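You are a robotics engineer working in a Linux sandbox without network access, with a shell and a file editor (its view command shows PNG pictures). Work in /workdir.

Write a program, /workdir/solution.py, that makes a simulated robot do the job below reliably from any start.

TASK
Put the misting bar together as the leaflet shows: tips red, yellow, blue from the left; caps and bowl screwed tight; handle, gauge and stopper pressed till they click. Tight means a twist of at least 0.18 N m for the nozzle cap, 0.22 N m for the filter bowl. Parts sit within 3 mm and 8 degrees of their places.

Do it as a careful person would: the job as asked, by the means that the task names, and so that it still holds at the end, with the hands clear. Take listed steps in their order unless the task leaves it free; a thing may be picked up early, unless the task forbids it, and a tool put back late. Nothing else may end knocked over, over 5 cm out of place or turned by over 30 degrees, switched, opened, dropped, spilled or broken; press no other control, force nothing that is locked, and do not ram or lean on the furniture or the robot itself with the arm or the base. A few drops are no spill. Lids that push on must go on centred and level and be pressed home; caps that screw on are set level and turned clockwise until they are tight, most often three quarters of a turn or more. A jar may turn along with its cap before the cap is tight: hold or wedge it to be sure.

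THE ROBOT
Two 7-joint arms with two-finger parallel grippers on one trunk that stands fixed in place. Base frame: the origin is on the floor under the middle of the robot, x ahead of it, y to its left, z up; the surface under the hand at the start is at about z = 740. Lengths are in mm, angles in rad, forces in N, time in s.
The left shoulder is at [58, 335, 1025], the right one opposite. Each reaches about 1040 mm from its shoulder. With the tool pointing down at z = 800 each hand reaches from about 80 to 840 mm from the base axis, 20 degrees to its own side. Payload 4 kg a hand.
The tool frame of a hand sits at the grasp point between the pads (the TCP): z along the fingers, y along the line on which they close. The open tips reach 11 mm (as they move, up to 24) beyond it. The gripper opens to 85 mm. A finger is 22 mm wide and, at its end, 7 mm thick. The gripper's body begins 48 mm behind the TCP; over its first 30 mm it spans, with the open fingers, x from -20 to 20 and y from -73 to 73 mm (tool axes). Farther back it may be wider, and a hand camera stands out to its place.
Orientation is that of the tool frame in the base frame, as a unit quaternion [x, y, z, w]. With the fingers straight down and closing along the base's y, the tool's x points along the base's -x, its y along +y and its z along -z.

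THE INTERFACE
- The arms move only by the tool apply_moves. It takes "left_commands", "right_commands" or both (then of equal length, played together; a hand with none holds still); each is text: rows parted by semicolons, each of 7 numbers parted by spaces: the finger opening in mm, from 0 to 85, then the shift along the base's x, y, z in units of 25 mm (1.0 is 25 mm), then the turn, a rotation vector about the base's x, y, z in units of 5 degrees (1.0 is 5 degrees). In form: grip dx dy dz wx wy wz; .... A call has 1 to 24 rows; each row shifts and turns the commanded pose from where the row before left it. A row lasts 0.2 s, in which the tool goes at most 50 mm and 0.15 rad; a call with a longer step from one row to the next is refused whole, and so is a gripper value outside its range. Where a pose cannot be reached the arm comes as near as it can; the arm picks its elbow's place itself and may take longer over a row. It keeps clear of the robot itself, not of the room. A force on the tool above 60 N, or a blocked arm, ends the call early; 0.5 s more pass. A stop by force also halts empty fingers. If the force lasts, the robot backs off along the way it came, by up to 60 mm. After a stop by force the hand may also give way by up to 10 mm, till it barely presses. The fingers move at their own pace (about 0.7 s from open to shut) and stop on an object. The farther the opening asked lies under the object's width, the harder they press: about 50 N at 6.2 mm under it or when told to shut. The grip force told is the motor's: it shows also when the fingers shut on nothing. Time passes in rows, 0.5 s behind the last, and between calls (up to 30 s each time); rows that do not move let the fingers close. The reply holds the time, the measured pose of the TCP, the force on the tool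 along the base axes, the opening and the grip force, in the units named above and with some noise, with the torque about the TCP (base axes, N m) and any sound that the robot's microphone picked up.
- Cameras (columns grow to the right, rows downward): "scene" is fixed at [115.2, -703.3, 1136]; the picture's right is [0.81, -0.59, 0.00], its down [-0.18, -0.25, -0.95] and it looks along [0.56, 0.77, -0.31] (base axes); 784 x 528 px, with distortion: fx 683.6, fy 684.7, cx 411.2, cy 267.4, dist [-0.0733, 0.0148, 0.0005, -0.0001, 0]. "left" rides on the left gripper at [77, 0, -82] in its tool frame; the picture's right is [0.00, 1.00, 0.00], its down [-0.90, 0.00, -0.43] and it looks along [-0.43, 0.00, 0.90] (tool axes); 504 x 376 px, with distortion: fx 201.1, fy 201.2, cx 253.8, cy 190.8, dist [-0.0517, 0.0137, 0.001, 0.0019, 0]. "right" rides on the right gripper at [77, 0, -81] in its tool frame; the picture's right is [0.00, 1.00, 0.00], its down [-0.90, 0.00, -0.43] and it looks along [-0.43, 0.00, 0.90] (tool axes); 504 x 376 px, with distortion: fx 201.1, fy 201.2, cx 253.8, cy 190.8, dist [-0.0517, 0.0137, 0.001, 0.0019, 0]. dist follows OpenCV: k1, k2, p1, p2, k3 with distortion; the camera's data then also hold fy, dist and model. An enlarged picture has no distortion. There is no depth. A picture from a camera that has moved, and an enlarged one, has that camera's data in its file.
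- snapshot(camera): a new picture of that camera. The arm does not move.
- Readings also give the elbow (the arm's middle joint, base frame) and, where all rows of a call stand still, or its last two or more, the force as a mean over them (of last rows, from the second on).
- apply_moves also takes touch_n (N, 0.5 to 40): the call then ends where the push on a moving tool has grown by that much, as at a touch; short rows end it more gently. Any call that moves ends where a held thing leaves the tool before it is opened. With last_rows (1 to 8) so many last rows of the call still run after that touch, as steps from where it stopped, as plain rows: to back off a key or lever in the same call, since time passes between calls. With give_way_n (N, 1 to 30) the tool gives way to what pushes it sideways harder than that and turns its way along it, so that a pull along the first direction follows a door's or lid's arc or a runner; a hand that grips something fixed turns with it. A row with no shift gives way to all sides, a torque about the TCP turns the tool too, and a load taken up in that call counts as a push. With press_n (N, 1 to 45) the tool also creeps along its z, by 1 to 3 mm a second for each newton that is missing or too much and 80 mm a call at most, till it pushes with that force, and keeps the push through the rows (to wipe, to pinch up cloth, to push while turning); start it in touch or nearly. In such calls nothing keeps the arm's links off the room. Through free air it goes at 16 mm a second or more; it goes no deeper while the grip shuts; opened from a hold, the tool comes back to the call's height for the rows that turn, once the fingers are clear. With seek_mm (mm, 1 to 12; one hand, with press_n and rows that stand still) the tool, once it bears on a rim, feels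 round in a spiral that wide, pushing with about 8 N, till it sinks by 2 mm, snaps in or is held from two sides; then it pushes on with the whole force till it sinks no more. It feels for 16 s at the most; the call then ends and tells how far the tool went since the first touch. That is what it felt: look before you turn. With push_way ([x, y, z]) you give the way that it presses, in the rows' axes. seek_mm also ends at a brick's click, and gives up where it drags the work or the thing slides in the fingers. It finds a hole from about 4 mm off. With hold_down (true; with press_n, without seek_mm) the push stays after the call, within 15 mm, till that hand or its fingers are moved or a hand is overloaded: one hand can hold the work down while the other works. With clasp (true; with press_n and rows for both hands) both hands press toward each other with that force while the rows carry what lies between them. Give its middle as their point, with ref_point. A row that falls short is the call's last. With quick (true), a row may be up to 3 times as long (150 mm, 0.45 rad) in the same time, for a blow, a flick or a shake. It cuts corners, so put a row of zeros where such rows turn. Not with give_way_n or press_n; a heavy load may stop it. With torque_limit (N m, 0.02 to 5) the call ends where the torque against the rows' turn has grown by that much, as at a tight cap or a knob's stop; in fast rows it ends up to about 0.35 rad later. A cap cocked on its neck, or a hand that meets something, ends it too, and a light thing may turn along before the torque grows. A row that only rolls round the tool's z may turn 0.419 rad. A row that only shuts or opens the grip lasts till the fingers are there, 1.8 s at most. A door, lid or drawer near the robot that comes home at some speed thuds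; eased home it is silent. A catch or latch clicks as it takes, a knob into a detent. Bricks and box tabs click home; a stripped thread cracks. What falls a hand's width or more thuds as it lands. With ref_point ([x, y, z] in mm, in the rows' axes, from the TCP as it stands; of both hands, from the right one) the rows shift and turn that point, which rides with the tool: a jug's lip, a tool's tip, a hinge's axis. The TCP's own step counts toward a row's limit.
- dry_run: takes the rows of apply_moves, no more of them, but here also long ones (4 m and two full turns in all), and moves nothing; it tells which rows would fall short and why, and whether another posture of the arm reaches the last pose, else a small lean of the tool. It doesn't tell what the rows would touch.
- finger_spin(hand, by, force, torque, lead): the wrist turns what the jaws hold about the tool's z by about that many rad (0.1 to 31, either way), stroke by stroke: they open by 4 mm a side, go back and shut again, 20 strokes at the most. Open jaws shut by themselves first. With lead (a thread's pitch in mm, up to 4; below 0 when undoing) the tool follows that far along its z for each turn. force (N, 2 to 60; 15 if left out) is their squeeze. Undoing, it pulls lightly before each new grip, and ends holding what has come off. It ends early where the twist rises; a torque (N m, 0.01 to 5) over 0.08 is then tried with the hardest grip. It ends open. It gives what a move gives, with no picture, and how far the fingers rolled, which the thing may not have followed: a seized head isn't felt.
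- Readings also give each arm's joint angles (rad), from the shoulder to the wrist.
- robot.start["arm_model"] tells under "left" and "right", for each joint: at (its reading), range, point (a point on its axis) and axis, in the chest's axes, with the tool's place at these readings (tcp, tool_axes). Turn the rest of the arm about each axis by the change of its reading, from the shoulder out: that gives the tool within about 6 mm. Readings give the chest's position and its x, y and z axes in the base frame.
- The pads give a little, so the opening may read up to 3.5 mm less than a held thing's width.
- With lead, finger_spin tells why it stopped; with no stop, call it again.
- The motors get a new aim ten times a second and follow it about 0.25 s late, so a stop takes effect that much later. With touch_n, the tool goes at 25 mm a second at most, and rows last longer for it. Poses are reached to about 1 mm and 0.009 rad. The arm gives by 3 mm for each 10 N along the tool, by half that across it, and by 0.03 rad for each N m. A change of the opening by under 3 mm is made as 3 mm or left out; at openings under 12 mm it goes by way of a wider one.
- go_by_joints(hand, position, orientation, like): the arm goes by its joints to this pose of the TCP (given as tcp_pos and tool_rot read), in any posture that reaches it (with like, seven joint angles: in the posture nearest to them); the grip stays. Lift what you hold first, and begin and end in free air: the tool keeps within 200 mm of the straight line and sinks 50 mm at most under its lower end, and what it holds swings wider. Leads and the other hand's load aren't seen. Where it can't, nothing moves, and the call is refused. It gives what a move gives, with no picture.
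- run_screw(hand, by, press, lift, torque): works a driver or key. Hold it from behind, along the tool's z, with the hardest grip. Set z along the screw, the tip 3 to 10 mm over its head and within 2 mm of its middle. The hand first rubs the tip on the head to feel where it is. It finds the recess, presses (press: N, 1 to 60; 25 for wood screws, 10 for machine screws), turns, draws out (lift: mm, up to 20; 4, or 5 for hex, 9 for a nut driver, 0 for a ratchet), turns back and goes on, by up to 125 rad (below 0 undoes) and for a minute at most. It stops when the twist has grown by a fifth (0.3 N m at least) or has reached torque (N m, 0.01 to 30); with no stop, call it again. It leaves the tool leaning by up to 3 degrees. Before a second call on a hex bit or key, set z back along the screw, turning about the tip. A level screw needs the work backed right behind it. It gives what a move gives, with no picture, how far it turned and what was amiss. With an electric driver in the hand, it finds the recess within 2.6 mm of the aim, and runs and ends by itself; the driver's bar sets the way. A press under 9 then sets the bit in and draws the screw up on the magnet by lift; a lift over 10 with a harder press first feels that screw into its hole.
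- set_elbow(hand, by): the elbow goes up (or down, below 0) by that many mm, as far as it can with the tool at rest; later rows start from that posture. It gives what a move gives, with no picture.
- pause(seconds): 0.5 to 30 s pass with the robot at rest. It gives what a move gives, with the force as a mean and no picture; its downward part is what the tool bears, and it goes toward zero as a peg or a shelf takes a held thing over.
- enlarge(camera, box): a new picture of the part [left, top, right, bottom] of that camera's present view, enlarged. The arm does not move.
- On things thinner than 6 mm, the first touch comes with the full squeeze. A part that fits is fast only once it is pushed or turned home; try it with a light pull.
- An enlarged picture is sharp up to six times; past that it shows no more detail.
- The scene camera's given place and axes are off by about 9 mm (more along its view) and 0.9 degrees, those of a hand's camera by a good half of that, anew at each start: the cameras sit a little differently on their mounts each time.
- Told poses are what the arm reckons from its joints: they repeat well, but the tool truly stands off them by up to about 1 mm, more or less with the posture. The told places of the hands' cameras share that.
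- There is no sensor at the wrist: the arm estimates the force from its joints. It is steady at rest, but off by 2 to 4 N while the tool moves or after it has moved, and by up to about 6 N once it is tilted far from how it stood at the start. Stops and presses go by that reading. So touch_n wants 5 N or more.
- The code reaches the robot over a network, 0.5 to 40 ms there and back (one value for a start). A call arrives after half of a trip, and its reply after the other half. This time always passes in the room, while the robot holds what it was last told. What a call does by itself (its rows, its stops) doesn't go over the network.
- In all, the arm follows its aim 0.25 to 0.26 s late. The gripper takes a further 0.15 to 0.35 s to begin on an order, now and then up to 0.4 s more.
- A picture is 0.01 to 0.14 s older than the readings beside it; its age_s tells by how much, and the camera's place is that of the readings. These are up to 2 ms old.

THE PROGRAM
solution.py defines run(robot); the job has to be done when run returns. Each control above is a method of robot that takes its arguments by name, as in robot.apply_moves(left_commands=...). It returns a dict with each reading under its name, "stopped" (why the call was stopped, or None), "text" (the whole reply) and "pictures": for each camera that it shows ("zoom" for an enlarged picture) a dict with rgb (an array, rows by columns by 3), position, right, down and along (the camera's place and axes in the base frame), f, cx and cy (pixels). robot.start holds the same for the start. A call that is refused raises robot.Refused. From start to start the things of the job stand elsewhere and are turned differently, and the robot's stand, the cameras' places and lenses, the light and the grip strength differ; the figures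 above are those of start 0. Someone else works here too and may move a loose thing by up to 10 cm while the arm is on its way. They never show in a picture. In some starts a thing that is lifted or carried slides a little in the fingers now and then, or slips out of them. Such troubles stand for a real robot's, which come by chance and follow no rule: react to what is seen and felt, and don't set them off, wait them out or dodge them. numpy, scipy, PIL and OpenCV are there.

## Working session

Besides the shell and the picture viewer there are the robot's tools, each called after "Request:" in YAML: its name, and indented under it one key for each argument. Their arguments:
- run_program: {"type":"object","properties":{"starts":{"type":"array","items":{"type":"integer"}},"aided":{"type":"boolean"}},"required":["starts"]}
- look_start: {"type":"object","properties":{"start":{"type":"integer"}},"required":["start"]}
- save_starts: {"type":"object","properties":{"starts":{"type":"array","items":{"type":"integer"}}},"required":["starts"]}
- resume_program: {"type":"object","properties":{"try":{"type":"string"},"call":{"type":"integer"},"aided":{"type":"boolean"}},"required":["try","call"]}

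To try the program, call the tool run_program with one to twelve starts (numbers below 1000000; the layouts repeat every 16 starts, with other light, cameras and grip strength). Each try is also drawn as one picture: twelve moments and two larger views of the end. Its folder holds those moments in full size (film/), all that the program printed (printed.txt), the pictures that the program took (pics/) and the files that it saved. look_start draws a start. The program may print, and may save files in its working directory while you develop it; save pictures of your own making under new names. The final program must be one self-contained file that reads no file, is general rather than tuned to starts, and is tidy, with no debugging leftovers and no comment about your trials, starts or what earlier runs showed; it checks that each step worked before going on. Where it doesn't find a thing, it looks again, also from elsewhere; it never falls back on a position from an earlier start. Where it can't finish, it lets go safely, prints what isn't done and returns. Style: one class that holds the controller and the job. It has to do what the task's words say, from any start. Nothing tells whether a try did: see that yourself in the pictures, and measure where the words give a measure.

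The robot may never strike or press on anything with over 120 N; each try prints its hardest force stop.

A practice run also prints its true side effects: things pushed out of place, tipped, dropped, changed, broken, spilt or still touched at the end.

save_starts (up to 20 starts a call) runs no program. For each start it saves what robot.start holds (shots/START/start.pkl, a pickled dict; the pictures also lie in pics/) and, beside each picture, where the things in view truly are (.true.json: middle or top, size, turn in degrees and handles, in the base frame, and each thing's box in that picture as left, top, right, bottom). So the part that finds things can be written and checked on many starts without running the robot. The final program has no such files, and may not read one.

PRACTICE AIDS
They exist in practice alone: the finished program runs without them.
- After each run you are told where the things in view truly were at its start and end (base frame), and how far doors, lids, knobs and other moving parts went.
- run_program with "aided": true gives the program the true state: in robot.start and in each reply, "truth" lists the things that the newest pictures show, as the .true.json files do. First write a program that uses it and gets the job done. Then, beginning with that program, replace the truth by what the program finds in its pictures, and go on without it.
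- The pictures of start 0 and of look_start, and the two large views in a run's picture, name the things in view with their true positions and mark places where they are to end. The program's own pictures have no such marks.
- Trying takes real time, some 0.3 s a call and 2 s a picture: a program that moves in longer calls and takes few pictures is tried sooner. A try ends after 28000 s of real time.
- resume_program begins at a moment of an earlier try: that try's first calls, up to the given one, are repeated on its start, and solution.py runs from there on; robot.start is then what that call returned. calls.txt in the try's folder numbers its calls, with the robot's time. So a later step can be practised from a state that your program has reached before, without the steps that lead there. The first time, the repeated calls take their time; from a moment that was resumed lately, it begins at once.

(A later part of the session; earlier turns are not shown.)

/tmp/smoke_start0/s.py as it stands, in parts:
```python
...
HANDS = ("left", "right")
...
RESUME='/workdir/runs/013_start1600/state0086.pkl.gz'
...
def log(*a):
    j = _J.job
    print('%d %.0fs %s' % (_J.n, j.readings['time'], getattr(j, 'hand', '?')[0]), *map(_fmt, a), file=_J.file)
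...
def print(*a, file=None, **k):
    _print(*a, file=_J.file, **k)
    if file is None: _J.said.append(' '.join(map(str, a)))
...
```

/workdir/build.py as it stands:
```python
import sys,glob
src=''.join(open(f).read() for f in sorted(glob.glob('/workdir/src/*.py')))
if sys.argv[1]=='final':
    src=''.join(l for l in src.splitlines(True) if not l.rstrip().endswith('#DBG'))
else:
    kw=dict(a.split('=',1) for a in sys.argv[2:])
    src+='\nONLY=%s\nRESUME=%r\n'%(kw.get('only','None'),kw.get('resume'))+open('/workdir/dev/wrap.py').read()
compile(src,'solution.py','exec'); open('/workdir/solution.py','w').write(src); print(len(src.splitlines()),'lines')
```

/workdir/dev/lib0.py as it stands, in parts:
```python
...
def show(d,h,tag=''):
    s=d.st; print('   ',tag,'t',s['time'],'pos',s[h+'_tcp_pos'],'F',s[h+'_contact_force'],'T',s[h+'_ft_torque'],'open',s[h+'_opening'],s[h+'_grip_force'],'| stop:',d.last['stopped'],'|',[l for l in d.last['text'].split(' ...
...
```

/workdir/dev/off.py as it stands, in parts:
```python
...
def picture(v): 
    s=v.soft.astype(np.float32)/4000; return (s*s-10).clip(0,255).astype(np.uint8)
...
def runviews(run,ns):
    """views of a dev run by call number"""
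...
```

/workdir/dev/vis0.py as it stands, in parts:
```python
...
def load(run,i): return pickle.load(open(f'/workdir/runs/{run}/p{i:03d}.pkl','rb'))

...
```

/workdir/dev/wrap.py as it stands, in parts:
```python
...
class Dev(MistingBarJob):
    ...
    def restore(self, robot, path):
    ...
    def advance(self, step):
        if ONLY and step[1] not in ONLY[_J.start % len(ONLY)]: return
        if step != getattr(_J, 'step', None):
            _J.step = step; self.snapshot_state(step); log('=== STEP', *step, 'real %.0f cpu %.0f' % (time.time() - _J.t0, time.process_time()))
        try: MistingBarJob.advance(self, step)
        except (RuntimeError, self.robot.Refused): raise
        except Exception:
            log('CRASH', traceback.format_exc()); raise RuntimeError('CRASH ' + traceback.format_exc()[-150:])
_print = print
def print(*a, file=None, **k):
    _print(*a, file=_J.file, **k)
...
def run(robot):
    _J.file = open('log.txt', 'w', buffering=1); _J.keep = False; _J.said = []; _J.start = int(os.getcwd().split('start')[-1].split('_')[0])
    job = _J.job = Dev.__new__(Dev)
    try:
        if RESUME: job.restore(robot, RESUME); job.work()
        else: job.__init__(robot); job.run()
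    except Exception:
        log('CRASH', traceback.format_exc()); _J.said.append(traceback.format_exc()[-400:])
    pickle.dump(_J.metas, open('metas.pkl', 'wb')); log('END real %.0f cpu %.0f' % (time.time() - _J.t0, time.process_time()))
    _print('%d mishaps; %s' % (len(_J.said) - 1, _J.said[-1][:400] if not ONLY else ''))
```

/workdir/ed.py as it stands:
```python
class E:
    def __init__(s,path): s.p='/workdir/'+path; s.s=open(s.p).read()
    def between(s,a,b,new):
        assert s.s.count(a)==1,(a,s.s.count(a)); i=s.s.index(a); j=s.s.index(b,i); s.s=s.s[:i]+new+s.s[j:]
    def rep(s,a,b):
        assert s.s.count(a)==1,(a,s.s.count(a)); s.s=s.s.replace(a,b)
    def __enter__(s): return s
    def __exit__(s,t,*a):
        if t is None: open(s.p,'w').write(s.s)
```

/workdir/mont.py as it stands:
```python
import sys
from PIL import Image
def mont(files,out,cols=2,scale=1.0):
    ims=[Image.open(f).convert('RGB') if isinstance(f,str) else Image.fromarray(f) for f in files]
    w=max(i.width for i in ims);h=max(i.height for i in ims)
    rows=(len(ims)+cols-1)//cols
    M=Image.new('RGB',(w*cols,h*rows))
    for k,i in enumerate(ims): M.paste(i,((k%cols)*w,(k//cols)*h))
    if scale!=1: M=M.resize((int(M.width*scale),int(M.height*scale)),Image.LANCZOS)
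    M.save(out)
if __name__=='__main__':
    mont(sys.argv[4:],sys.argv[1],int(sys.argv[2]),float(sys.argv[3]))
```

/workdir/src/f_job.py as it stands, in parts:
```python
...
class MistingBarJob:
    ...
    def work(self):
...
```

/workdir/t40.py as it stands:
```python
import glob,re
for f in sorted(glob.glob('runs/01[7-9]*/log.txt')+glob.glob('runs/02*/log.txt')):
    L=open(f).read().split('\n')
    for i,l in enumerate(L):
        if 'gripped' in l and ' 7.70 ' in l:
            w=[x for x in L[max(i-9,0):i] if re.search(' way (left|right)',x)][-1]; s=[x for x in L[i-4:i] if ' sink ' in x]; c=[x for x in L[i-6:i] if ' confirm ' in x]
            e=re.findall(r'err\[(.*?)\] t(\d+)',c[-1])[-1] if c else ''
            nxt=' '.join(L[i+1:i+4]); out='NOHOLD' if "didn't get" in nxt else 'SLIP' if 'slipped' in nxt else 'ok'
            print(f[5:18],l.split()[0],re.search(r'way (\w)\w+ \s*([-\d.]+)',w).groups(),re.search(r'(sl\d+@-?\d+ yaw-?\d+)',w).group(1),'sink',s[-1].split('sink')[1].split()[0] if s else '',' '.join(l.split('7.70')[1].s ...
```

```bash
cd /workdir && sed -i "s/if ONLY and step\[1\] not in ONLY\[_J.start % len(ONLY)\]: return/if ONLY and not set(step) \& set(ONLY[_J.start % len(ONLY)]): return/" dev/wrap.py && python3 build.py dev "only=[['ring']]" && rm -rf runs/021*/pics; for r in 016_start1600 016_start1602 016_start1603 016_start1607 016_start1609; do echo "## $r"; grep "nearby \[<\|slipped" runs/$r/log.txt | sed 's/ \+/ /g; s/\[ /[/g' | cut -c1-120 | head -4; done
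```

```text
1964 lines
## 016_start1600
126 116s l found nearby [<ring [712.7 383.6 774.2] t19 h30 s0.69 |err[-1.3 0.6 0.2] t20 y-99>]
## 016_start1602
## 016_start1603
136 126s l found nearby [<ring [717.8 275.7 760.2] t131 h-180 s0.76 |err[-0.2 -0.3 1.2] t49 y-4>]
165 151s l found nearby [<ring [717.8 276. 759.9] t131 h-179 s0.72 |err[-0.2 -0. 0.9] t49 y-4>]
194 176s l found nearby [<ring [717.7 275.9 760. ] t131 h-180 s0.74 |err[-0.3 -0.1 1. ] t49 y-4>]
223 200s l found nearby [<ring [717.9 275.9 759.9] t131 h-179 s0.73 |err[-0.1 -0.1 0.9] t49 y-4>]
## 016_start1607
125 112s l found nearby [<ring [720.4 160.4 774.6] t22 h30 s0.62 |err[0.4 -0.6 0.6] t20 y-54>]
240 211s l found nearby [<ring [749.8 167.3 759.6] t53 h1 s0.68 |err[0.8 0.3 -0.4] t53 y-53>]
270 238s l found nearby [<ring [750.5 166.3 759.9] t54 h0 s0.67 |err[0.5 0.3 -0.1] t53 y-52>]
300 265s l found nearby [<ring [751. 165.3 759.9] t126 h0 s0.67 |err[1. -0.7 -0.1] t54 y-50>]
## 016_start1609
```

Request:
run_program:
  starts: [3207,3224,3212,1607]
  aided: true

```text
start 3207: the program ran to its end; ended at 155 s after 159 calls; force stops 0; side effects: none; picture: runs/023_start3207/film.png
truly, at the start (base frame, mm): nozzle strainer middle [481.0, -168.0, 754.0], turned 133.0 degrees; nozzle strainer middle [776.0, -134.0, 754.0], turned 10.0 degrees; nozzle strainer middle [652.0, -160.0, 754.0], turned -41.0 degrees; red spray tip middle [677.0, -322.0, 752.0], turned -8.0 degrees; yellow spray tip middle [760.0, -178.0, 752.0], turned -115.0 degrees; blue spray tip middle [582.0, -401.0, 752.0], turned -90.0 degrees; sealing ring middle [703.0, 148.0, 776.0], turned -85.0 degrees; filter cartridge middle [369.0, 254.0, 769.0], turned 44.0 degrees; nozzle cap middle [380.0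, -364.0, 752.0], turned 37.0 degrees; nozzle cap middle [496.0, -353.0, 752.0], turned 122.0 degrees; nozzle cap middle [671.0, -490.0, 752.0], turned -44.0 degrees; filter bowl middle [429.0, 53.0, 764.0], turned 23.0 degrees; valve handle middle [563.0, 259.0, 749.0], turned 55.0 degrees; pressure gauge middle [792.0, -26.0, 761.0], turned 121.0 degrees; drain stopper middle [506.0, -252.0, 747.0], turned 156.0 degrees; gauge holder middle [709.0, 80.0, 758.0], turned -85.0 degrees
truly, at the end (base frame, mm): nozzle strainer middle [481.0, -168.0, 754.0], turned 133.0 degrees; nozzle strainer middle [776.0, -134.0, 754.0], turned 10.0 degrees; nozzle strainer middle [652.0, -160.0, 754.0], turned -41.0 degrees; red spray tip middle [677.0, -322.0, 752.0], turned -8.0 degrees; yellow spray tip middle [760.0, -178.0, 752.0], turned -115.0 degrees; blue spray tip middle [582.0, -401.0, 752.0], turned -90.0 degrees; sealing ring middle [579.0, 92.0, 798.0], turned -103.0 degrees; filter cartridge middle [369.0, 254.0, 769.0], turned 44.0 degrees; nozzle cap middle [380.0, -364.0, 752.0], turned 37.0 degrees; nozzle cap middle [496.0, -353.0, 752.0], turned 122.0 degrees; nozzle cap middle [671.0, -490.0, 752.0], turned -44.0 degrees; filter bowl middle [429.0, 53.0, 764.0], turned 23.0 degrees; valve handle middle [563.0, 259.0, 749.0], turned 55.0 degrees; pressure gauge middle [792.0, -26.0, 761.0], turned 121.0 degrees; drain stopper middle [506.0, -252.0, 747.0], turned 156.0 degrees
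1 mishaps;

start 3224: the program ran to its end; ended at 125 s after 130 calls; force stops 0; side effects: none; picture: runs/023_start3224/film.png
truly, at the start (base frame, mm): nozzle strainer middle [487.0, -7.0, 754.0], turned 158.0 degrees; nozzle strainer middle [795.0, -321.0, 754.0], turned -151.0 degrees; nozzle strainer middle [471.0, -58.0, 754.0], turned 88.0 degrees; red spray tip middle [564.0, -290.0, 752.0], turned 76.0 degrees; yellow spray tip middle [620.0, -130.0, 750.0], turned 122.0 degrees; blue spray tip middle [621.0, -363.0, 748.0], turned 145.0 degrees; sealing ring middle [709.0, 287.0, 776.0], turned -92.0 degrees; filter cartridge middle [787.0, 121.0, 769.0], turned -111.0 degrees; nozzle cap middle [679.0, -54.0, 752.0], turned 165.0 degrees; nozzle cap middle [491.0, -442.0, 752.0], turned -3.0 degrees; nozzle cap middle [622.0, -416.0, 752.0], turned -7.0 degrees; filter bowl middle [367.0, 254.0, 764.0], turned 166.0 degrees; valve handle middle [693.0, 66.0, 749.0], turned 135.0 degrees; pressure gauge middle [434.0, 20.0, 761.0], turned -118.0 degrees; drain stopper middle [475.0, 158.0, 747.0], turned -38.0 degrees; green spray tip middle [661.0, -210.0, 770.0], turned -95.0 degrees
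truly, at the end (base frame, mm): nozzle strainer middle [487.0, -7.0, 754.0], turned 158.0 degrees; nozzle strainer middle [795.0, -321.0, 754.0], turned -151.0 degrees; nozzle strainer middle [471.0, -58.0, 754.0], turned 88.0 degrees; red spray tip middle [564.0, -290.0, 752.0], turned 76.0 degrees; yellow spray tip middle [620.0, -130.0, 750.0], turned 122.0 degrees; blue spray tip middle [621.0, -363.0, 748.0], turned 145.0 degrees; sealing ring middle [589.0, 184.0, 798.0], turned -142.0 degrees; filter cartridge middle [787.0, 121.0, 769.0], turned -111.0 degrees; nozzle cap middle [679.0, -54.0, 752.0], turned 165.0 degrees; nozzle cap middle [491.0, -442.0, 752.0], turned -3.0 degrees; nozzle cap middle [622.0, -416.0, 752.0], turned -7.0 degrees; filter bowl middle [367.0, 254.0, 764.0], turned 166.0 degrees; valve handle middle [693.0, 66.0, 749.0], turned 135.0 degrees; pressure gauge middle [434.0, 20.0, 761.0], turned -118.0 degrees; drain stopper middle [475.0, 158.0, 747.0], turned -38.0 degrees
0 mishaps;

start 3212: the program ran to its end; ended at 136 s after 131 calls; force stops 0; side effects: none; picture: runs/023_start3212/film.png
truly, at the start (base frame, mm): nozzle strainer middle [550.0, -239.0, 754.0], turned -137.0 degrees; nozzle strainer middle [376.0, -383.0, 754.0], turned -78.0 degrees; nozzle strainer middle [851.0, -208.0, 754.0], turned -47.0 degrees; red spray tip middle [600.0, -338.0, 752.0], turned -108.0 degrees; yellow spray tip middle [677.0, -71.0, 764.0], turned -37.0 degrees; blue spray tip middle [642.0, -422.0, 752.0], turned -170.0 degrees; sealing ring middle [829.0, 117.0, 776.0], turned -97.0 degrees; filter cartridge middle [748.0, 430.0, 769.0], turned 35.0 degrees; nozzle cap middle [515.0, -495.0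, 752.0], turned -154.0 degrees; nozzle cap middle [724.0, -530.0, 752.0], turned 42.0 degrees; nozzle cap middle [428.0, -199.0, 752.0], turned 157.0 degrees; filter bowl middle [832.0, 261.0, 764.0], turned 127.0 degrees; valve handle middle [754.0, 165.0, 749.0], turned -177.0 degrees; pressure gauge middle [501.0, -3.0, 761.0], turned -163.0 degrees; drain stopper middle [526.0, 207.0, 747.0], turned -102.0 degrees; green spray tip middle [707.0, -280.0, 770.0], turned -99.0 degrees
truly, at the end (base frame, mm): nozzle strainer middle [550.0, -239.0, 754.0], turned -137.0 degrees; nozzle strainer middle [376.0, -383.0, 754.0], turned -78.0 degrees; nozzle strainer middle [851.0, -208.0, 754.0], turned -47.0 degrees; red spray tip middle [600.0, -338.0, 752.0], turned -108.0 degrees; yellow spray tip middle [677.0, -71.0, 764.0], turned -37.0 degrees; blue spray tip middle [642.0, -422.0, 752.0], turned -170.0 degrees; sealing ring middle [667.0, 118.0, 798.0], turned -8.0 degrees; filter cartridge middle [748.0, 430.0, 769.0], turned 35.0 degrees; nozzle cap middle [515.0, -495.0, 752.0], turned -154.0 degrees; nozzle cap middle [724.0, -530.0, 752.0], turned 42.0 degrees; nozzle cap middle [428.0, -199.0, 752.0], turned 157.0 degrees; filter bowl middle [832.0, 261.0, 764.0], turned 127.0 degrees; valve handle middle [754.0, 165.0, 749.0], turned -177.0 degrees; pressure gauge middle [501.0, -3.0, 761.0], turned -163.0 degrees; drain stopper middle [526.0, 207.0, 747.0], turned -102.0 degrees
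0 mishaps;

start 1607: the program ran to its end; ended at 132 s after 130 calls; force stops 0; side effects: none; picture: runs/023_start1607/film.png
truly, at the start (base frame, mm): nozzle strainer middle [481.0, -168.0, 754.0], turned 133.0 degrees; nozzle strainer middle [776.0, -134.0, 754.0], turned 10.0 degrees; nozzle strainer middle [652.0, -160.0, 754.0], turned -41.0 degrees; red spray tip middle [677.0, -322.0, 752.0], turned -8.0 degrees; yellow spray tip middle [760.0, -178.0, 752.0], turned -115.0 degrees; blue spray tip middle [582.0, -401.0, 752.0], turned -90.0 degrees; sealing ring middle [703.0, 148.0, 776.0], turned -85.0 degrees; filter cartridge middle [369.0, 254.0, 769.0], turned 44.0 degrees; nozzle cap middle [380.0, -364.0, 752.0], turned 37.0 degrees; nozzle cap middle [496.0, -353.0, 752.0], turned 122.0 degrees; nozzle cap middle [671.0, -490.0, 752.0], turned -44.0 degrees; filter bowl middle [429.0, 53.0, 764.0], turned 23.0 degrees; valve handle middle [563.0, 259.0, 749.0], turned 55.0 degrees; pressure gauge middle [792.0, -26.0, 761.0], turned 121.0 degrees; drain stopper middle [506.0, -252.0, 747.0], turned 156.0 degrees; gauge holder middle [709.0, 80.0, 758.0], turned -85.0 degrees
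truly, at the end (base frame, mm): nozzle strainer middle [481.0, -168.0, 754.0], turned 133.0 degrees; nozzle strainer middle [776.0, -134.0, 754.0], turned 10.0 degrees; nozzle strainer middle [652.0, -160.0, 754.0], turned -41.0 degrees; red spray tip middle [677.0, -322.0, 752.0], turned -8.0 degrees; yellow spray tip middle [760.0, -178.0, 752.0], turned -115.0 degrees; blue spray tip middle [582.0, -401.0, 752.0], turned -90.0 degrees; sealing ring middle [578.0, 93.0, 798.0], turned -89.0 degrees; filter cartridge middle [369.0, 254.0, 769.0], turned 44.0 degrees; nozzle cap middle [380.0, -364.0, 752.0], turned 37.0 degrees; nozzle cap middle [496.0, -353.0, 752.0], turned 122.0 degrees; nozzle cap middle [671.0, -490.0, 752.0], turned -44.0 degrees; filter bowl middle [429.0, 53.0, 764.0], turned 23.0 degrees; valve handle middle [563.0, 259.0, 749.0], turned 55.0 degrees; pressure gauge middle [792.0, -26.0, 761.0], turned 121.0 degrees; drain stopper middle [506.0, -252.0, 747.0], turned 156.0 degrees
0 mishaps;
```

```bash
cd /workdir && python3 t40.py 2>&1| tr -d "'()," | grep ^023; sed -n '/=== STEP ring/,$p' runs/023_start3207/log.txt | grep -v ' dry \|way .* None' | sed 's/ \+/ /g; s/\[ /[/g' | cut -c1-200 | head -24; grep -h -B1 " 7.70 " runs/023*/log.txt | grep sink
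```

```text
023_start1607 104 l 7.60 sl14@65 yaw149 sink 2.14 7.5 49.3 [-0.6 -2.3 -2.9] 1. -1.1 0.5 22 ok
023_start3207 104 l 7.46 sl13@32 yaw135 sink 2.13 7.6 38.9 [ 0.1 -0.4 -2.6] 0.1 -0.6 0.8 20 SLIP
023_start3207 133 l 6.70 sl21@-92 yaw-164 sink 1.14 8.0 39.2 [-0.1 -2. -2.5] 0.7 0.9 0.4 22 ok
023_start3212 105 l 12.86 sl17@-13 yaw75 sink 2.29 7.7 37.2 [ 1.2 -0.6 -2.6] -0.5 0.2 0.6 22 ok
023_start3224 104 l 7.02 sl13@-90 yaw179 sink 2.06 8.0 42.3 [ 0.6 1.2 -2.9] 0.3 0.2 0.2 20 ok
86 46s r === STEP ring filter real 134 cpu 31
92 86s l confirm <ring [703. 147.9 776.2] t1 h0 s0.75 |err[0. -0.1 0.2] t0 y-85> <ring [702.9 148.3 776.3] t0 h0 s0.89 |err[-0.1 0.3 0.3] t0 y-85>
95 91s l sink -0.17 [-0.6 -0.4 2.4]
98 94s l tipped [<ring [698.3 144.7 774.5] t20 h46 s0.87 |err[0.3 0.7 0.5] t20 y-89> <ring [702. 147.3 776.1] t5 h0 s0.51 |err[4. 3.3 2.1] t20 y-89>]
99 94s l way left 7.46 failed False 2 ([707.2 155.8 804.4] sl13@32 yaw135) ([705. 239.9 769.2] sl8@-105 yaw165)
102 98s l confirm <ring [698.3 144.7 774.5] t20 h46 s0.87 |err[0.3 0.7 0.5] t20 y-89> <ring [698.1 143.4 774.8] t20 h46 s0.85 |err[0.1 -0.6 0.8] t20 y-89>
103 101s l sink 2.13 [-1.6 -0.7 5.1]
104 103s l gripped True 7.70 7.6 38.9 [0.1 -0.4 -2.6]
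107 105s l ! apply_moves stopped in row 5 (left hand): the held thing left the tool; the commanded pose is now the [] ([705.8 207.8 840. ] sl3@-34 yaw153)
ring for filter: the part slipped out of the fingers
127 115s l found nearby [<ring [703.9 170.2 773.3] t21 h60 s0.73 |err[-0.1 0.2 0.3] t22 y-73>]
128 115s l way left 6.70 failed False 2 ([698.5 196.8 788.3] sl21@-92 yaw-164) ([703.9 237.7 769.5] sl0@0 yaw180)
131 121s l confirm <ring [703.9 170.2 773.3] t21 h60 s0.73 |err[-0.1 0.2 0.3] t22 y-73> <ring [704.7 170.9 773.4] t22 h60 s0.86 |err[0.7 0.9 0.4] t22 y-73>
132 124s l sink 1.14 [0. 0.3 4.3]
133 125s l gripped True 7.70 8.0 39.2 [-0.1 -2. -2.5]
137 128s l load <ring [703. 217. 790.] t0 h45 s0.00 |err[-1. -0. 1.] t1 y-81> <ring [704.2 216.9 790.2] t1 h45 s0.77 |err[0.2 -0.1 1.2] t1 y-81> shift [1.2 0.1 -0.2] turn [-0.4 -0.3 -0. ]
139 132s l sink 3.66 [0.4 -2.3 3.4]
139 132s l put ring 0 gap -2.34
142 134s l way left 3.81 failed False 2 ([703.9 217.4 765.9] sl0@0 yaw45) ([578.8 92.4 834.4] sl0@0 yaw20)
145 138s l confirm <ring [703.9 217.4 742. ] t0 h0 s0.00 |err[0.9 -0.6 0. ] t0 y-79> <ring [702.6 217.6 742.1] t0 h0 s0.84 |err[-0.4 -0.4 0.1] t0 y-79>
146 142s l sink 0.70 [-0.2 -2.1 4.7]
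147 143s l gripped True 17.80 22.0 0.0 [0.1 -0.4 -2.5]
151 146s l load <ring [578. 92.4 855. ] t0 h-25 s0.00 |err[0. 0.4 0. ] t0 y-105> <ring [577.3 91.7 855.2] t0 h-25 s0.82 |err[-0.7 -0.3 0.2] t0 y-105> shift [1. -0.5 -0.2] turn [-0.3 0.1 -0. ]
152 146s l base filter [-0.3 0.6 0. ] 0.75 0.25
103 100s l sink 2.14 [-1.4 -0.4  4.4]
103 101s l sink 2.13 [-1.6 -0.7  5.1]
132 124s l sink 1.14 [0.  0.3 4.3]
104 103s l sink 2.29 [-0.2 -0.8  3.7]
103 96s l sink 2.06 [-2.7  1.6  4.2]
```

```bash
cd /workdir && cat build.py; sed -n '/^104 /,/^136 /p' runs/016_start1603/log.txt | sed 's/ \+/ /g; s/\[ /[/g' | cut -c1-110 | tail -7; ls runs/016_start1603/state* runs/016_start1607/state*; sed -n '/^218 /,/^240 /p' runs/016_start1607/log.txt | cut -c1-90; for r in 1600 1602 1609; do grep "perched" runs/016_start$r/log.txt | sed 's/ \+/ /g; s/\[ /[/g' | cut -c1-120 | head -1; done; grep -E "^ *(11[4-9]|22[0-2])\b" runs/016_start1603/calls.txt | head -6 | tr '\n' ';'
```

```text
import sys,glob
src=''.join(open(f).read() for f in sorted(glob.glob('/workdir/src/*.py')))
if sys.argv[1]=='final':
    src=''.join(l for l in src.splitlines(True) if not l.rstrip().endswith('#DBG'))
else:
    kw=dict(a.split('=',1) for a in sys.argv[2:])
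    src+='\nONLY=%s\nRESUME=%r\n'%(kw.get('only','None'),kw.get('resume'))+open('/workdir/dev/wrap.py').read()
compile(src,'solution.py','exec'); open('/workdir/solution.py','w').write(src); print(len(src.splitlines()),'lines')
109 103s l base filter [0.1 -0.8 0. ] 0.79 0.34
ring: the arm fell short
113 108s l sink 97.80 [-1.7 -1.7 3. ]
115 110s l sink 98.90 [-1.2 1. 1.7]
118 113s l way left 0.13 failed 0 ([708. 301.2 953. ] sl18@-60 yaw90) None
127 118s l way left 1.44 failed 0 ([696.8 345.2 938.8] sl18@-60 yaw-60) None
136 126s l found nearby [<ring [717.8 275.7 760.2] t131 h-180 s0.76 |err[-0.2 -0.3 1.2] t49 y-4>]
runs/016_start1603/state0086.pkl.gz
runs/016_start1607/state0086.pkl.gz
218 195s l   ! apply_moves stopped in row 1 (left hand): the held thing left the tool; the
218 195s l gripped True 7.70 0.0 37.7 [-0.3 -0.   0.6]
ring: the fingers didn't get hold of it
222 199s l way left 0.09 failed 0 ([717.4 200.9 954. ] sl18@-60 yaw120) None
231 204s l way left 1.42 failed 0 ([694.  241.4 938.8] sl18@-60 yaw-60) None
240 211s l found nearby [<ring [749.8 167.3 759.6] t53 h1 s0.68 |err[ 0.8  0.3 -0.4] t53 y
150 139s l perched <ring [587.3 288.3 805.1] t34 h-2 s0.78 |err[-1.7 0.3 2.1] t33 y-103> False
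122 118s r perched <ring [620. 60.3 804.4] t17 h-10 s0.83 |err[0. 0.3 -0.6] t17 y-84> False
120 110s l perched <ring [611.2 309.5 805.3] t20 h12 s0.87 |err[-0.8 0.5 0.3] t20 y-102> False
114 109.0 s apply_moves;115 110.3 s apply_moves;116 111.5 s apply_moves;117 113.0 s apply_moves;118 113.2 s dry_run;119 113.2 s dry_run;
```

```bash
cd /workdir && python3 - <<'EOF'
from ed import E
with E('build.py') as e:
    e.rep("""RESUME=%r\\n'%(kw.get('only','None'),kw.get('resume'))""","""RESUME=%r\\nSETUP=%r\\n'%(kw.get('only','None'),kw.get('resume'),kw.get('setup',''))""")
with E('dev/wrap.py') as e:
    e.rep("job.restore(robot, RESUME); job.work()","job.restore(robot, RESUME); exec(SETUP, globals(), dict(job=job, self=job)); job.work()")
    e.rep("_print = print\n","""def lost(job, name, at, hand='left'):
    job.loose = [p for p in job.loose if p.name != name]; job.lost_at = np.array(at, float); job.hand = hand
    for h in HANDS: job.openings[h] = float(np.clip(job.readings[h + '_opening'], 0, 85))
_print = print
""")
EOF
python3 build.py dev "only=[['ring']]" resume=/workdir/runs/016_start1603/state0086.pkl.gz "setup=lost(job,'ring',[718,276,760])"
```

```text
1968 lines
```

Request:
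resume_program:
  try: "016_start1603"
  call: 117
  aided: true

```text
start 1603: the program ran to its end; ended at 170 s after 52 calls; force stops 0; side effects: none; picture: runs/024_start1603/film.png
truly, at the start (base frame, mm): nozzle strainer middle [489.0, -143.0, 754.0], turned -41.0 degrees; nozzle strainer middle [751.0, -10.0, 754.0], turned -52.0 degrees; nozzle strainer middle [571.0, -329.0, 754.0], turned -48.0 degrees; red spray tip middle [596.0, -268.0, 748.0], turned -163.0 degrees; yellow spray tip middle [719.0, -51.0, 752.0], turned -169.0 degrees; blue spray tip middle [808.0, -315.0, 752.0], turned 54.0 degrees; sealing ring middle [758.0, 280.0, 776.0], turned -92.0 degrees; filter cartridge middle [563.0, 254.0, 769.0], turned 30.0 degrees; nozzle cap middle [846.0, -150.0, 752.0], turned -127.0 degrees; nozzle cap middle [536.0, -246.0, 752.0], turned -161.0 degrees; nozzle cap middle [481.0, 53.0, 752.0], turned -99.0 degrees; filter bowl middle [488.0, 332.0, 764.0], turned 71.0 degrees; valve handle middle [524.0, 164.0, 749.0], turned 58.0 degrees; pressure gauge middle [768.0, 47.0, 761.0], turned 86.0 degrees; drain stopper middle [701.0, 70.0, 747.0], turned 29.0 degrees; gauge holder middle [756.0, 212.0, 758.0], turned -92.0 degrees
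truly, at the end (base frame, mm): nozzle strainer middle [489.0, -143.0, 754.0], turned -41.0 degrees; nozzle strainer middle [751.0, -10.0, 754.0], turned -52.0 degrees; nozzle strainer middle [571.0, -329.0, 754.0], turned -48.0 degrees; red spray tip middle [596.0, -268.0, 748.0], turned -163.0 degrees; yellow spray tip middle [719.0, -51.0, 752.0], turned -169.0 degrees; blue spray tip middle [808.0, -315.0, 752.0], turned 54.0 degrees; sealing ring middle [625.0, 206.0, 798.0], turned 72.0 degrees; filter cartridge middle [563.0, 254.0, 769.0], turned 30.0 degrees; nozzle cap middle [846.0, -150.0, 752.0], turned -127.0 degrees; nozzle cap middle [536.0, -246.0, 752.0], turned -161.0 degrees; nozzle cap middle [481.0, 53.0, 752.0], turned -99.0 degrees; filter bowl middle [488.0, 332.0, 764.0], turned 71.0 degrees; valve handle middle [524.0, 164.0, 749.0], turned 58.0 degrees; pressure gauge middle [768.0, 47.0, 761.0], turned 86.0 degrees; drain stopper middle [701.0, 70.0, 747.0], turned 29.0 degrees
0 mishaps;
```

```bash
cd /workdir && cat > show.sh <<'EOF'
#!/bin/bash
# show.sh run from to width
sed -n "/=== STEP $2/,/=== STEP ${3:-zzz}/p" runs/$1/log.txt | grep -v ' dry \|way .* None' | sed 's/ \+/ /g; s/\[ /[/g; s/failed False 2 //; s/confirm <[^>]*>/confirm/; s/load <[^>]*>/load/; s/seated <[^>]*>/seated/' | cut -c1-${4:-150}
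EOF
chmod +x show.sh; ./show.sh 024_start1603 ring | head -12; python3 build.py dev "only=[['ring']]" resume=/workdir/runs/016_start1600/state0086.pkl.gz "setup=lost(job,'ring',[587,288,805])"; ls runs/016_start160[029]/state*
```

```text
86 113s l === STEP ring filter real 161 cpu 1
105 124s l found nearby [<ring [718. 275.7 758.6] t49 h180 s0.72 |err[0. -0.3 -0.4] t49 y-4>]
106 124s l way left 12.80 ([712.5 293.6 787.4] sl41@-14 yaw131) ([671.4 305.8 768.9] sl13@-45 yaw-135)
110 133s l confirm <ring [717.9 275.8 758.6] t49 h180 s0.89 |err[-0.1 -0.2 -0.4] t49 y-4>
111 136s l sink 2.90 [-0.9 -0.1 2.9]
112 137s l gripped True 7.70 8.0 44.0 [1.9 1.7 -0.7]
116 142s l load <ring [688.3 288.8 792.4] t1 h-90 s0.77 |err[0.3 0.8 0.4] t2 y88> shift [-0.4 0. -1.3] turn [0.5 1.5 -0. ]
118 146s l sink 6.26 [1.2 0.9 -0.4]
118 146s l put ring 0 gap 0.26
121 148s l way left 3.82 ([689.5 287.7 765.9] sl0@0 yaw90) ([625.4 206.2 834.4] sl0@0 yaw73)
124 153s l confirm <ring [688.9 288. 742.1] t0 h0 s0.85 |err[-0.1 0. 0.1] t0 y88>
125 156s l sink 1.74 [-1.1 0.1 4.4]
1968 lines
runs/016_start1600/state0086.pkl.gz
runs/016_start1602/state0087.pkl.gz
runs/016_start1609/state0084.pkl.gz
```

Request:
resume_program:
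  try: "016_start1600"
  call: 150
  aided: true

```text
start 1600: the program ran to its end; ended at 205 s after 79 calls; force stops 0; side effects: none; picture: runs/025_start1600/film.png
truly, at the start (base frame, mm): nozzle strainer middle [543.0, -130.0, 754.0], turned -3.0 degrees; nozzle strainer middle [856.0, -126.0, 754.0], turned 141.0 degrees; nozzle strainer middle [383.0, -138.0, 754.0], turned -40.0 degrees; red spray tip middle [645.0, -151.0, 752.0], turned -160.0 degrees; yellow spray tip middle [615.0, 6.0, 764.0], turned -42.0 degrees; blue spray tip middle [611.0, -242.0, 752.0], turned -110.0 degrees; sealing ring middle [706.0, 384.0, 776.0], turned -93.0 degrees; filter cartridge middle [441.0, 227.0, 769.0], turned 106.0 degrees; nozzle cap middle [434.0, -225.0, 752.0], turned 179.0 degrees; nozzle cap middle [667.0, -343.0, 752.0], turned -79.0 degrees; nozzle cap middle [485.0, 52.0, 752.0], turned -56.0 degrees; filter bowl middle [499.0, 581.0, 764.0], turned 80.0 degrees; valve handle middle [786.0, 223.0, 749.0], turned -148.0 degrees; pressure gauge middle [493.0, 350.0, 761.0], turned -75.0 degrees; drain stopper middle [495.0, 272.0, 747.0], turned -161.0 degrees; gauge holder middle [703.0, 316.0, 758.0], turned -93.0 degrees
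truly, at the end (base frame, mm): nozzle strainer middle [543.0, -130.0, 754.0], turned -3.0 degrees; nozzle strainer middle [856.0, -126.0, 754.0], turned 141.0 degrees; nozzle strainer middle [383.0, -138.0, 754.0], turned -40.0 degrees; red spray tip middle [645.0, -151.0, 752.0], turned -160.0 degrees; yellow spray tip middle [615.0, 6.0, 764.0], turned -42.0 degrees; blue spray tip middle [611.0, -242.0, 752.0], turned -110.0 degrees; sealing ring middle [589.0, 288.0, 803.0], turned -103.0 degrees; filter cartridge middle [441.0, 227.0, 769.0], turned 106.0 degrees; nozzle cap middle [434.0, -225.0, 752.0], turned 179.0 degrees; nozzle cap middle [667.0, -343.0, 752.0], turned -79.0 degrees; nozzle cap middle [485.0, 52.0, 752.0], turned -56.0 degrees; filter bowl middle [499.0, 581.0, 764.0], turned 80.0 degrees; valve handle middle [786.0, 223.0, 749.0], turned -148.0 degrees; pressure gauge middle [493.0, 350.0, 761.0], turned -75.0 degrees; drain stopper middle [495.0, 272.0, 747.0], turned -161.0 degrees
14 mishaps;
```

```bash
cd /workdir && ./show.sh 025_start1600 ring | head -24
```

```text
86 140s l === STEP ring filter real 195 cpu 1
87 140s l seated <ring [580.5 280.6 799.4] t1 h2 s0.30 |err[-8.5 -7.4 -3.6] t33 y-103> 0.70 True
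95 146s l perched <ring [587.3 288.3 804.8] t34 h-2 s0.79 |err[-1.7 0.3 1.8] t33 y-103> False
ring for filter: the ring sits askew
ring for filter: no hand gets hold of it
98 148s l seated <ring [580.5 280.4 799.3] t1 h2 s0.30 |err[-8.5 -7.6 -3.7] t33 y-103> 0.70 True
106 155s l perched <ring [587.4 288.1 803.6] t34 h-2 s0.85 |err[-1.6 0.1 0.6] t33 y-103> False
ring for filter: the ring sits askew
ring for filter: no hand gets hold of it
109 158s l seated <ring [580.4 280.4 799.4] t1 h2 s0.30 |err[-8.6 -7.6 -3.6] t33 y-103> 0.71 True
117 164s l perched <ring [587.5 288.4 805.1] t34 h-2 s0.78 |err[-1.5 0.4 2.1] t33 y-103> False
ring for filter: the ring sits askew
ring for filter: no hand gets hold of it
120 167s l seated <ring [580.4 280.4 799.3] t1 h2 s0.31 |err[-8.6 -7.6 -3.7] t33 y-103> 0.71 True
128 173s l perched <ring [587.4 288.4 805. ] t34 h-2 s0.78 |err[-1.6 0.4 2. ] t33 y-103> False
ring for filter: the ring sits askew
ring for filter: no hand gets hold of it
131 176s l seated <ring [580.5 280.2 799.2] t1 h2 s0.29 |err[-8.5 -7.8 -3.8] t33 y-103> 0.68 True
139 182s l perched <ring [587.3 288.2 804.7] t34 h-2 s0.81 |err[-1.7 0.2 1.7] t33 y-103> False
ring for filter: the ring sits askew
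ring for filter: no hand gets hold of it
142 185s l seated <ring [580.5 280.3 799.4] t1 h2 s0.30 |err[-8.5 -7.7 -3.6] t33 y-103> 0.71 True
150 192s l perched <ring [587.4 288. 805. ] t34 h-3 s0.79 |err[-1.6 -0. 2. ] t33 y-103> False
ring for filter: the ring sits askew
```

```bash
cd /workdir && cat > t39.py <<'EOF'
exec(open('dev/off.py').read())
run=sys.argv[1]; ms=[m['n'] for m in pickle.load(open(f'runs/{run}/metas.pkl','rb'))]
ns=[max(m for m in ms if m<=int(a)) for a in sys.argv[2:]]
ims=[cv2.resize(picture(v),None,fx=.7,fy=.7) for v in runviews(run,ns)]
mont(ims,'v/a.png',min(len(ims),3)); print(ns)
EOF
python3 t39.py 025_start1600 87 92 95; grep -h "seated <ring" runs/01[789]*/log.txt runs/02[1-4]*/log.txt | awk '{print $NF}' | sort | uniq -c;  grep -h "perched" runs/01[789]*/log.txt runs/02[1-4]*/log.txt | cut -c1-110
```

```text
[87, 91, 95]
     29 True
244 214s l perched <cartridge [667.6  65.4 850.8] t1 h-11 s0.43 |err[ -45.4 -104.6   97.8] t90 y-30> False
331 279s r perched <cartridge [665.4  69.6 837.9] t13 h-13 s0.42 |err[ -47.6 -100.4   84.9] t90 y-30> False
819 996s r perched <stopper [ 596.2 -145.5  808.2] t0 h1 s0.95 |err[ 0.2 -0.5  3.2] t0 y-70> False
111 99s r perched <strainer [669.5 -56.3 801.4] t1 h12 s0.76 |err[ 0.5 -0.3 -0.6] t0 y42> True
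213 226s r perched <red tip [669.5 -57.2 822.4] t0 h13 s0.89 |err[-0.5 -1.2  0.4] t0 y-46> True
684 980s r perched <stopper [ 715.7 -260.5  807. ] t1 h13 s0.96 |err[-0.3 -0.5  2. ] t0 y-150> True
708 1001s r perched <stopper [ 715.7 -260.9  806.8] t0 h13 s0.96 |err[-0.3  0.1  2.8] t0 y-150> True
110 99s r perched <strainer [571.1 -29.5 800.5] t1 h-5 s0.77 |err[ 0.1  0.5 -1.5] t0 y136> True
274 352s r perched <cap [ 568.3 -103.3  813.4] t12 h-4 s0.30 |err[ -3.7 -73.3   3.4] t0 y5> False
143 144s r perched <strainer [664.3 -34.6 801.7] t1 h7 s0.78 |err[ 0.3 -0.6 -0.3] t0 y-62> True
819 902s l perched <gauge [552.9 205.6 810.9] t0 h130 s0.89 |err[-0.1  1.6  0.9] t0 y40> False
167 150s r perched <strainer [ 613.2 -159.   800.7] t4 h-2 s0.71 |err[-0.8 -1.  -1.3] t0 y-130> True
110 93s r perched <strainer [ 598.2 -122.7  802.3] t0 h4 s0.78 |err[ 0.2 -0.7  0.3] t0 y-36> True
808 946s r perched <gauge [591.9 -49.4 809.9] t0 h7 s0.94 |err[-0.1 -0.4  0.9] t0 y-84> True
111 106s l perched <strainer [658.3 103.2 800.6] t1 h12 s0.76 |err[ 0.3  0.2 -1.4] t0 y108> True
651 952s r perched <stopper [640.2  -4.9 807.9] t1 h10 s0.95 |err[ 0.2 -0.9  2.9] t0 y-90> True
178 179s r perched <yellow tip [573.2  49.3 822.4] t0 h0 s0.85 |err[ 0.2 -0.7  0.4] t0 y-142> True
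178 179s r perched <yellow tip [ 619.5 -167.8  822.2] t1 h-9 s0.85 |err[-0.5  0.2  0.2] t0 y-32> True
612 898s r perched <stopper [ 597.8 -301.8  805.9] t1 h-10 s0.94 |err[-0.2  0.2  1.9] t0 y156> True
```

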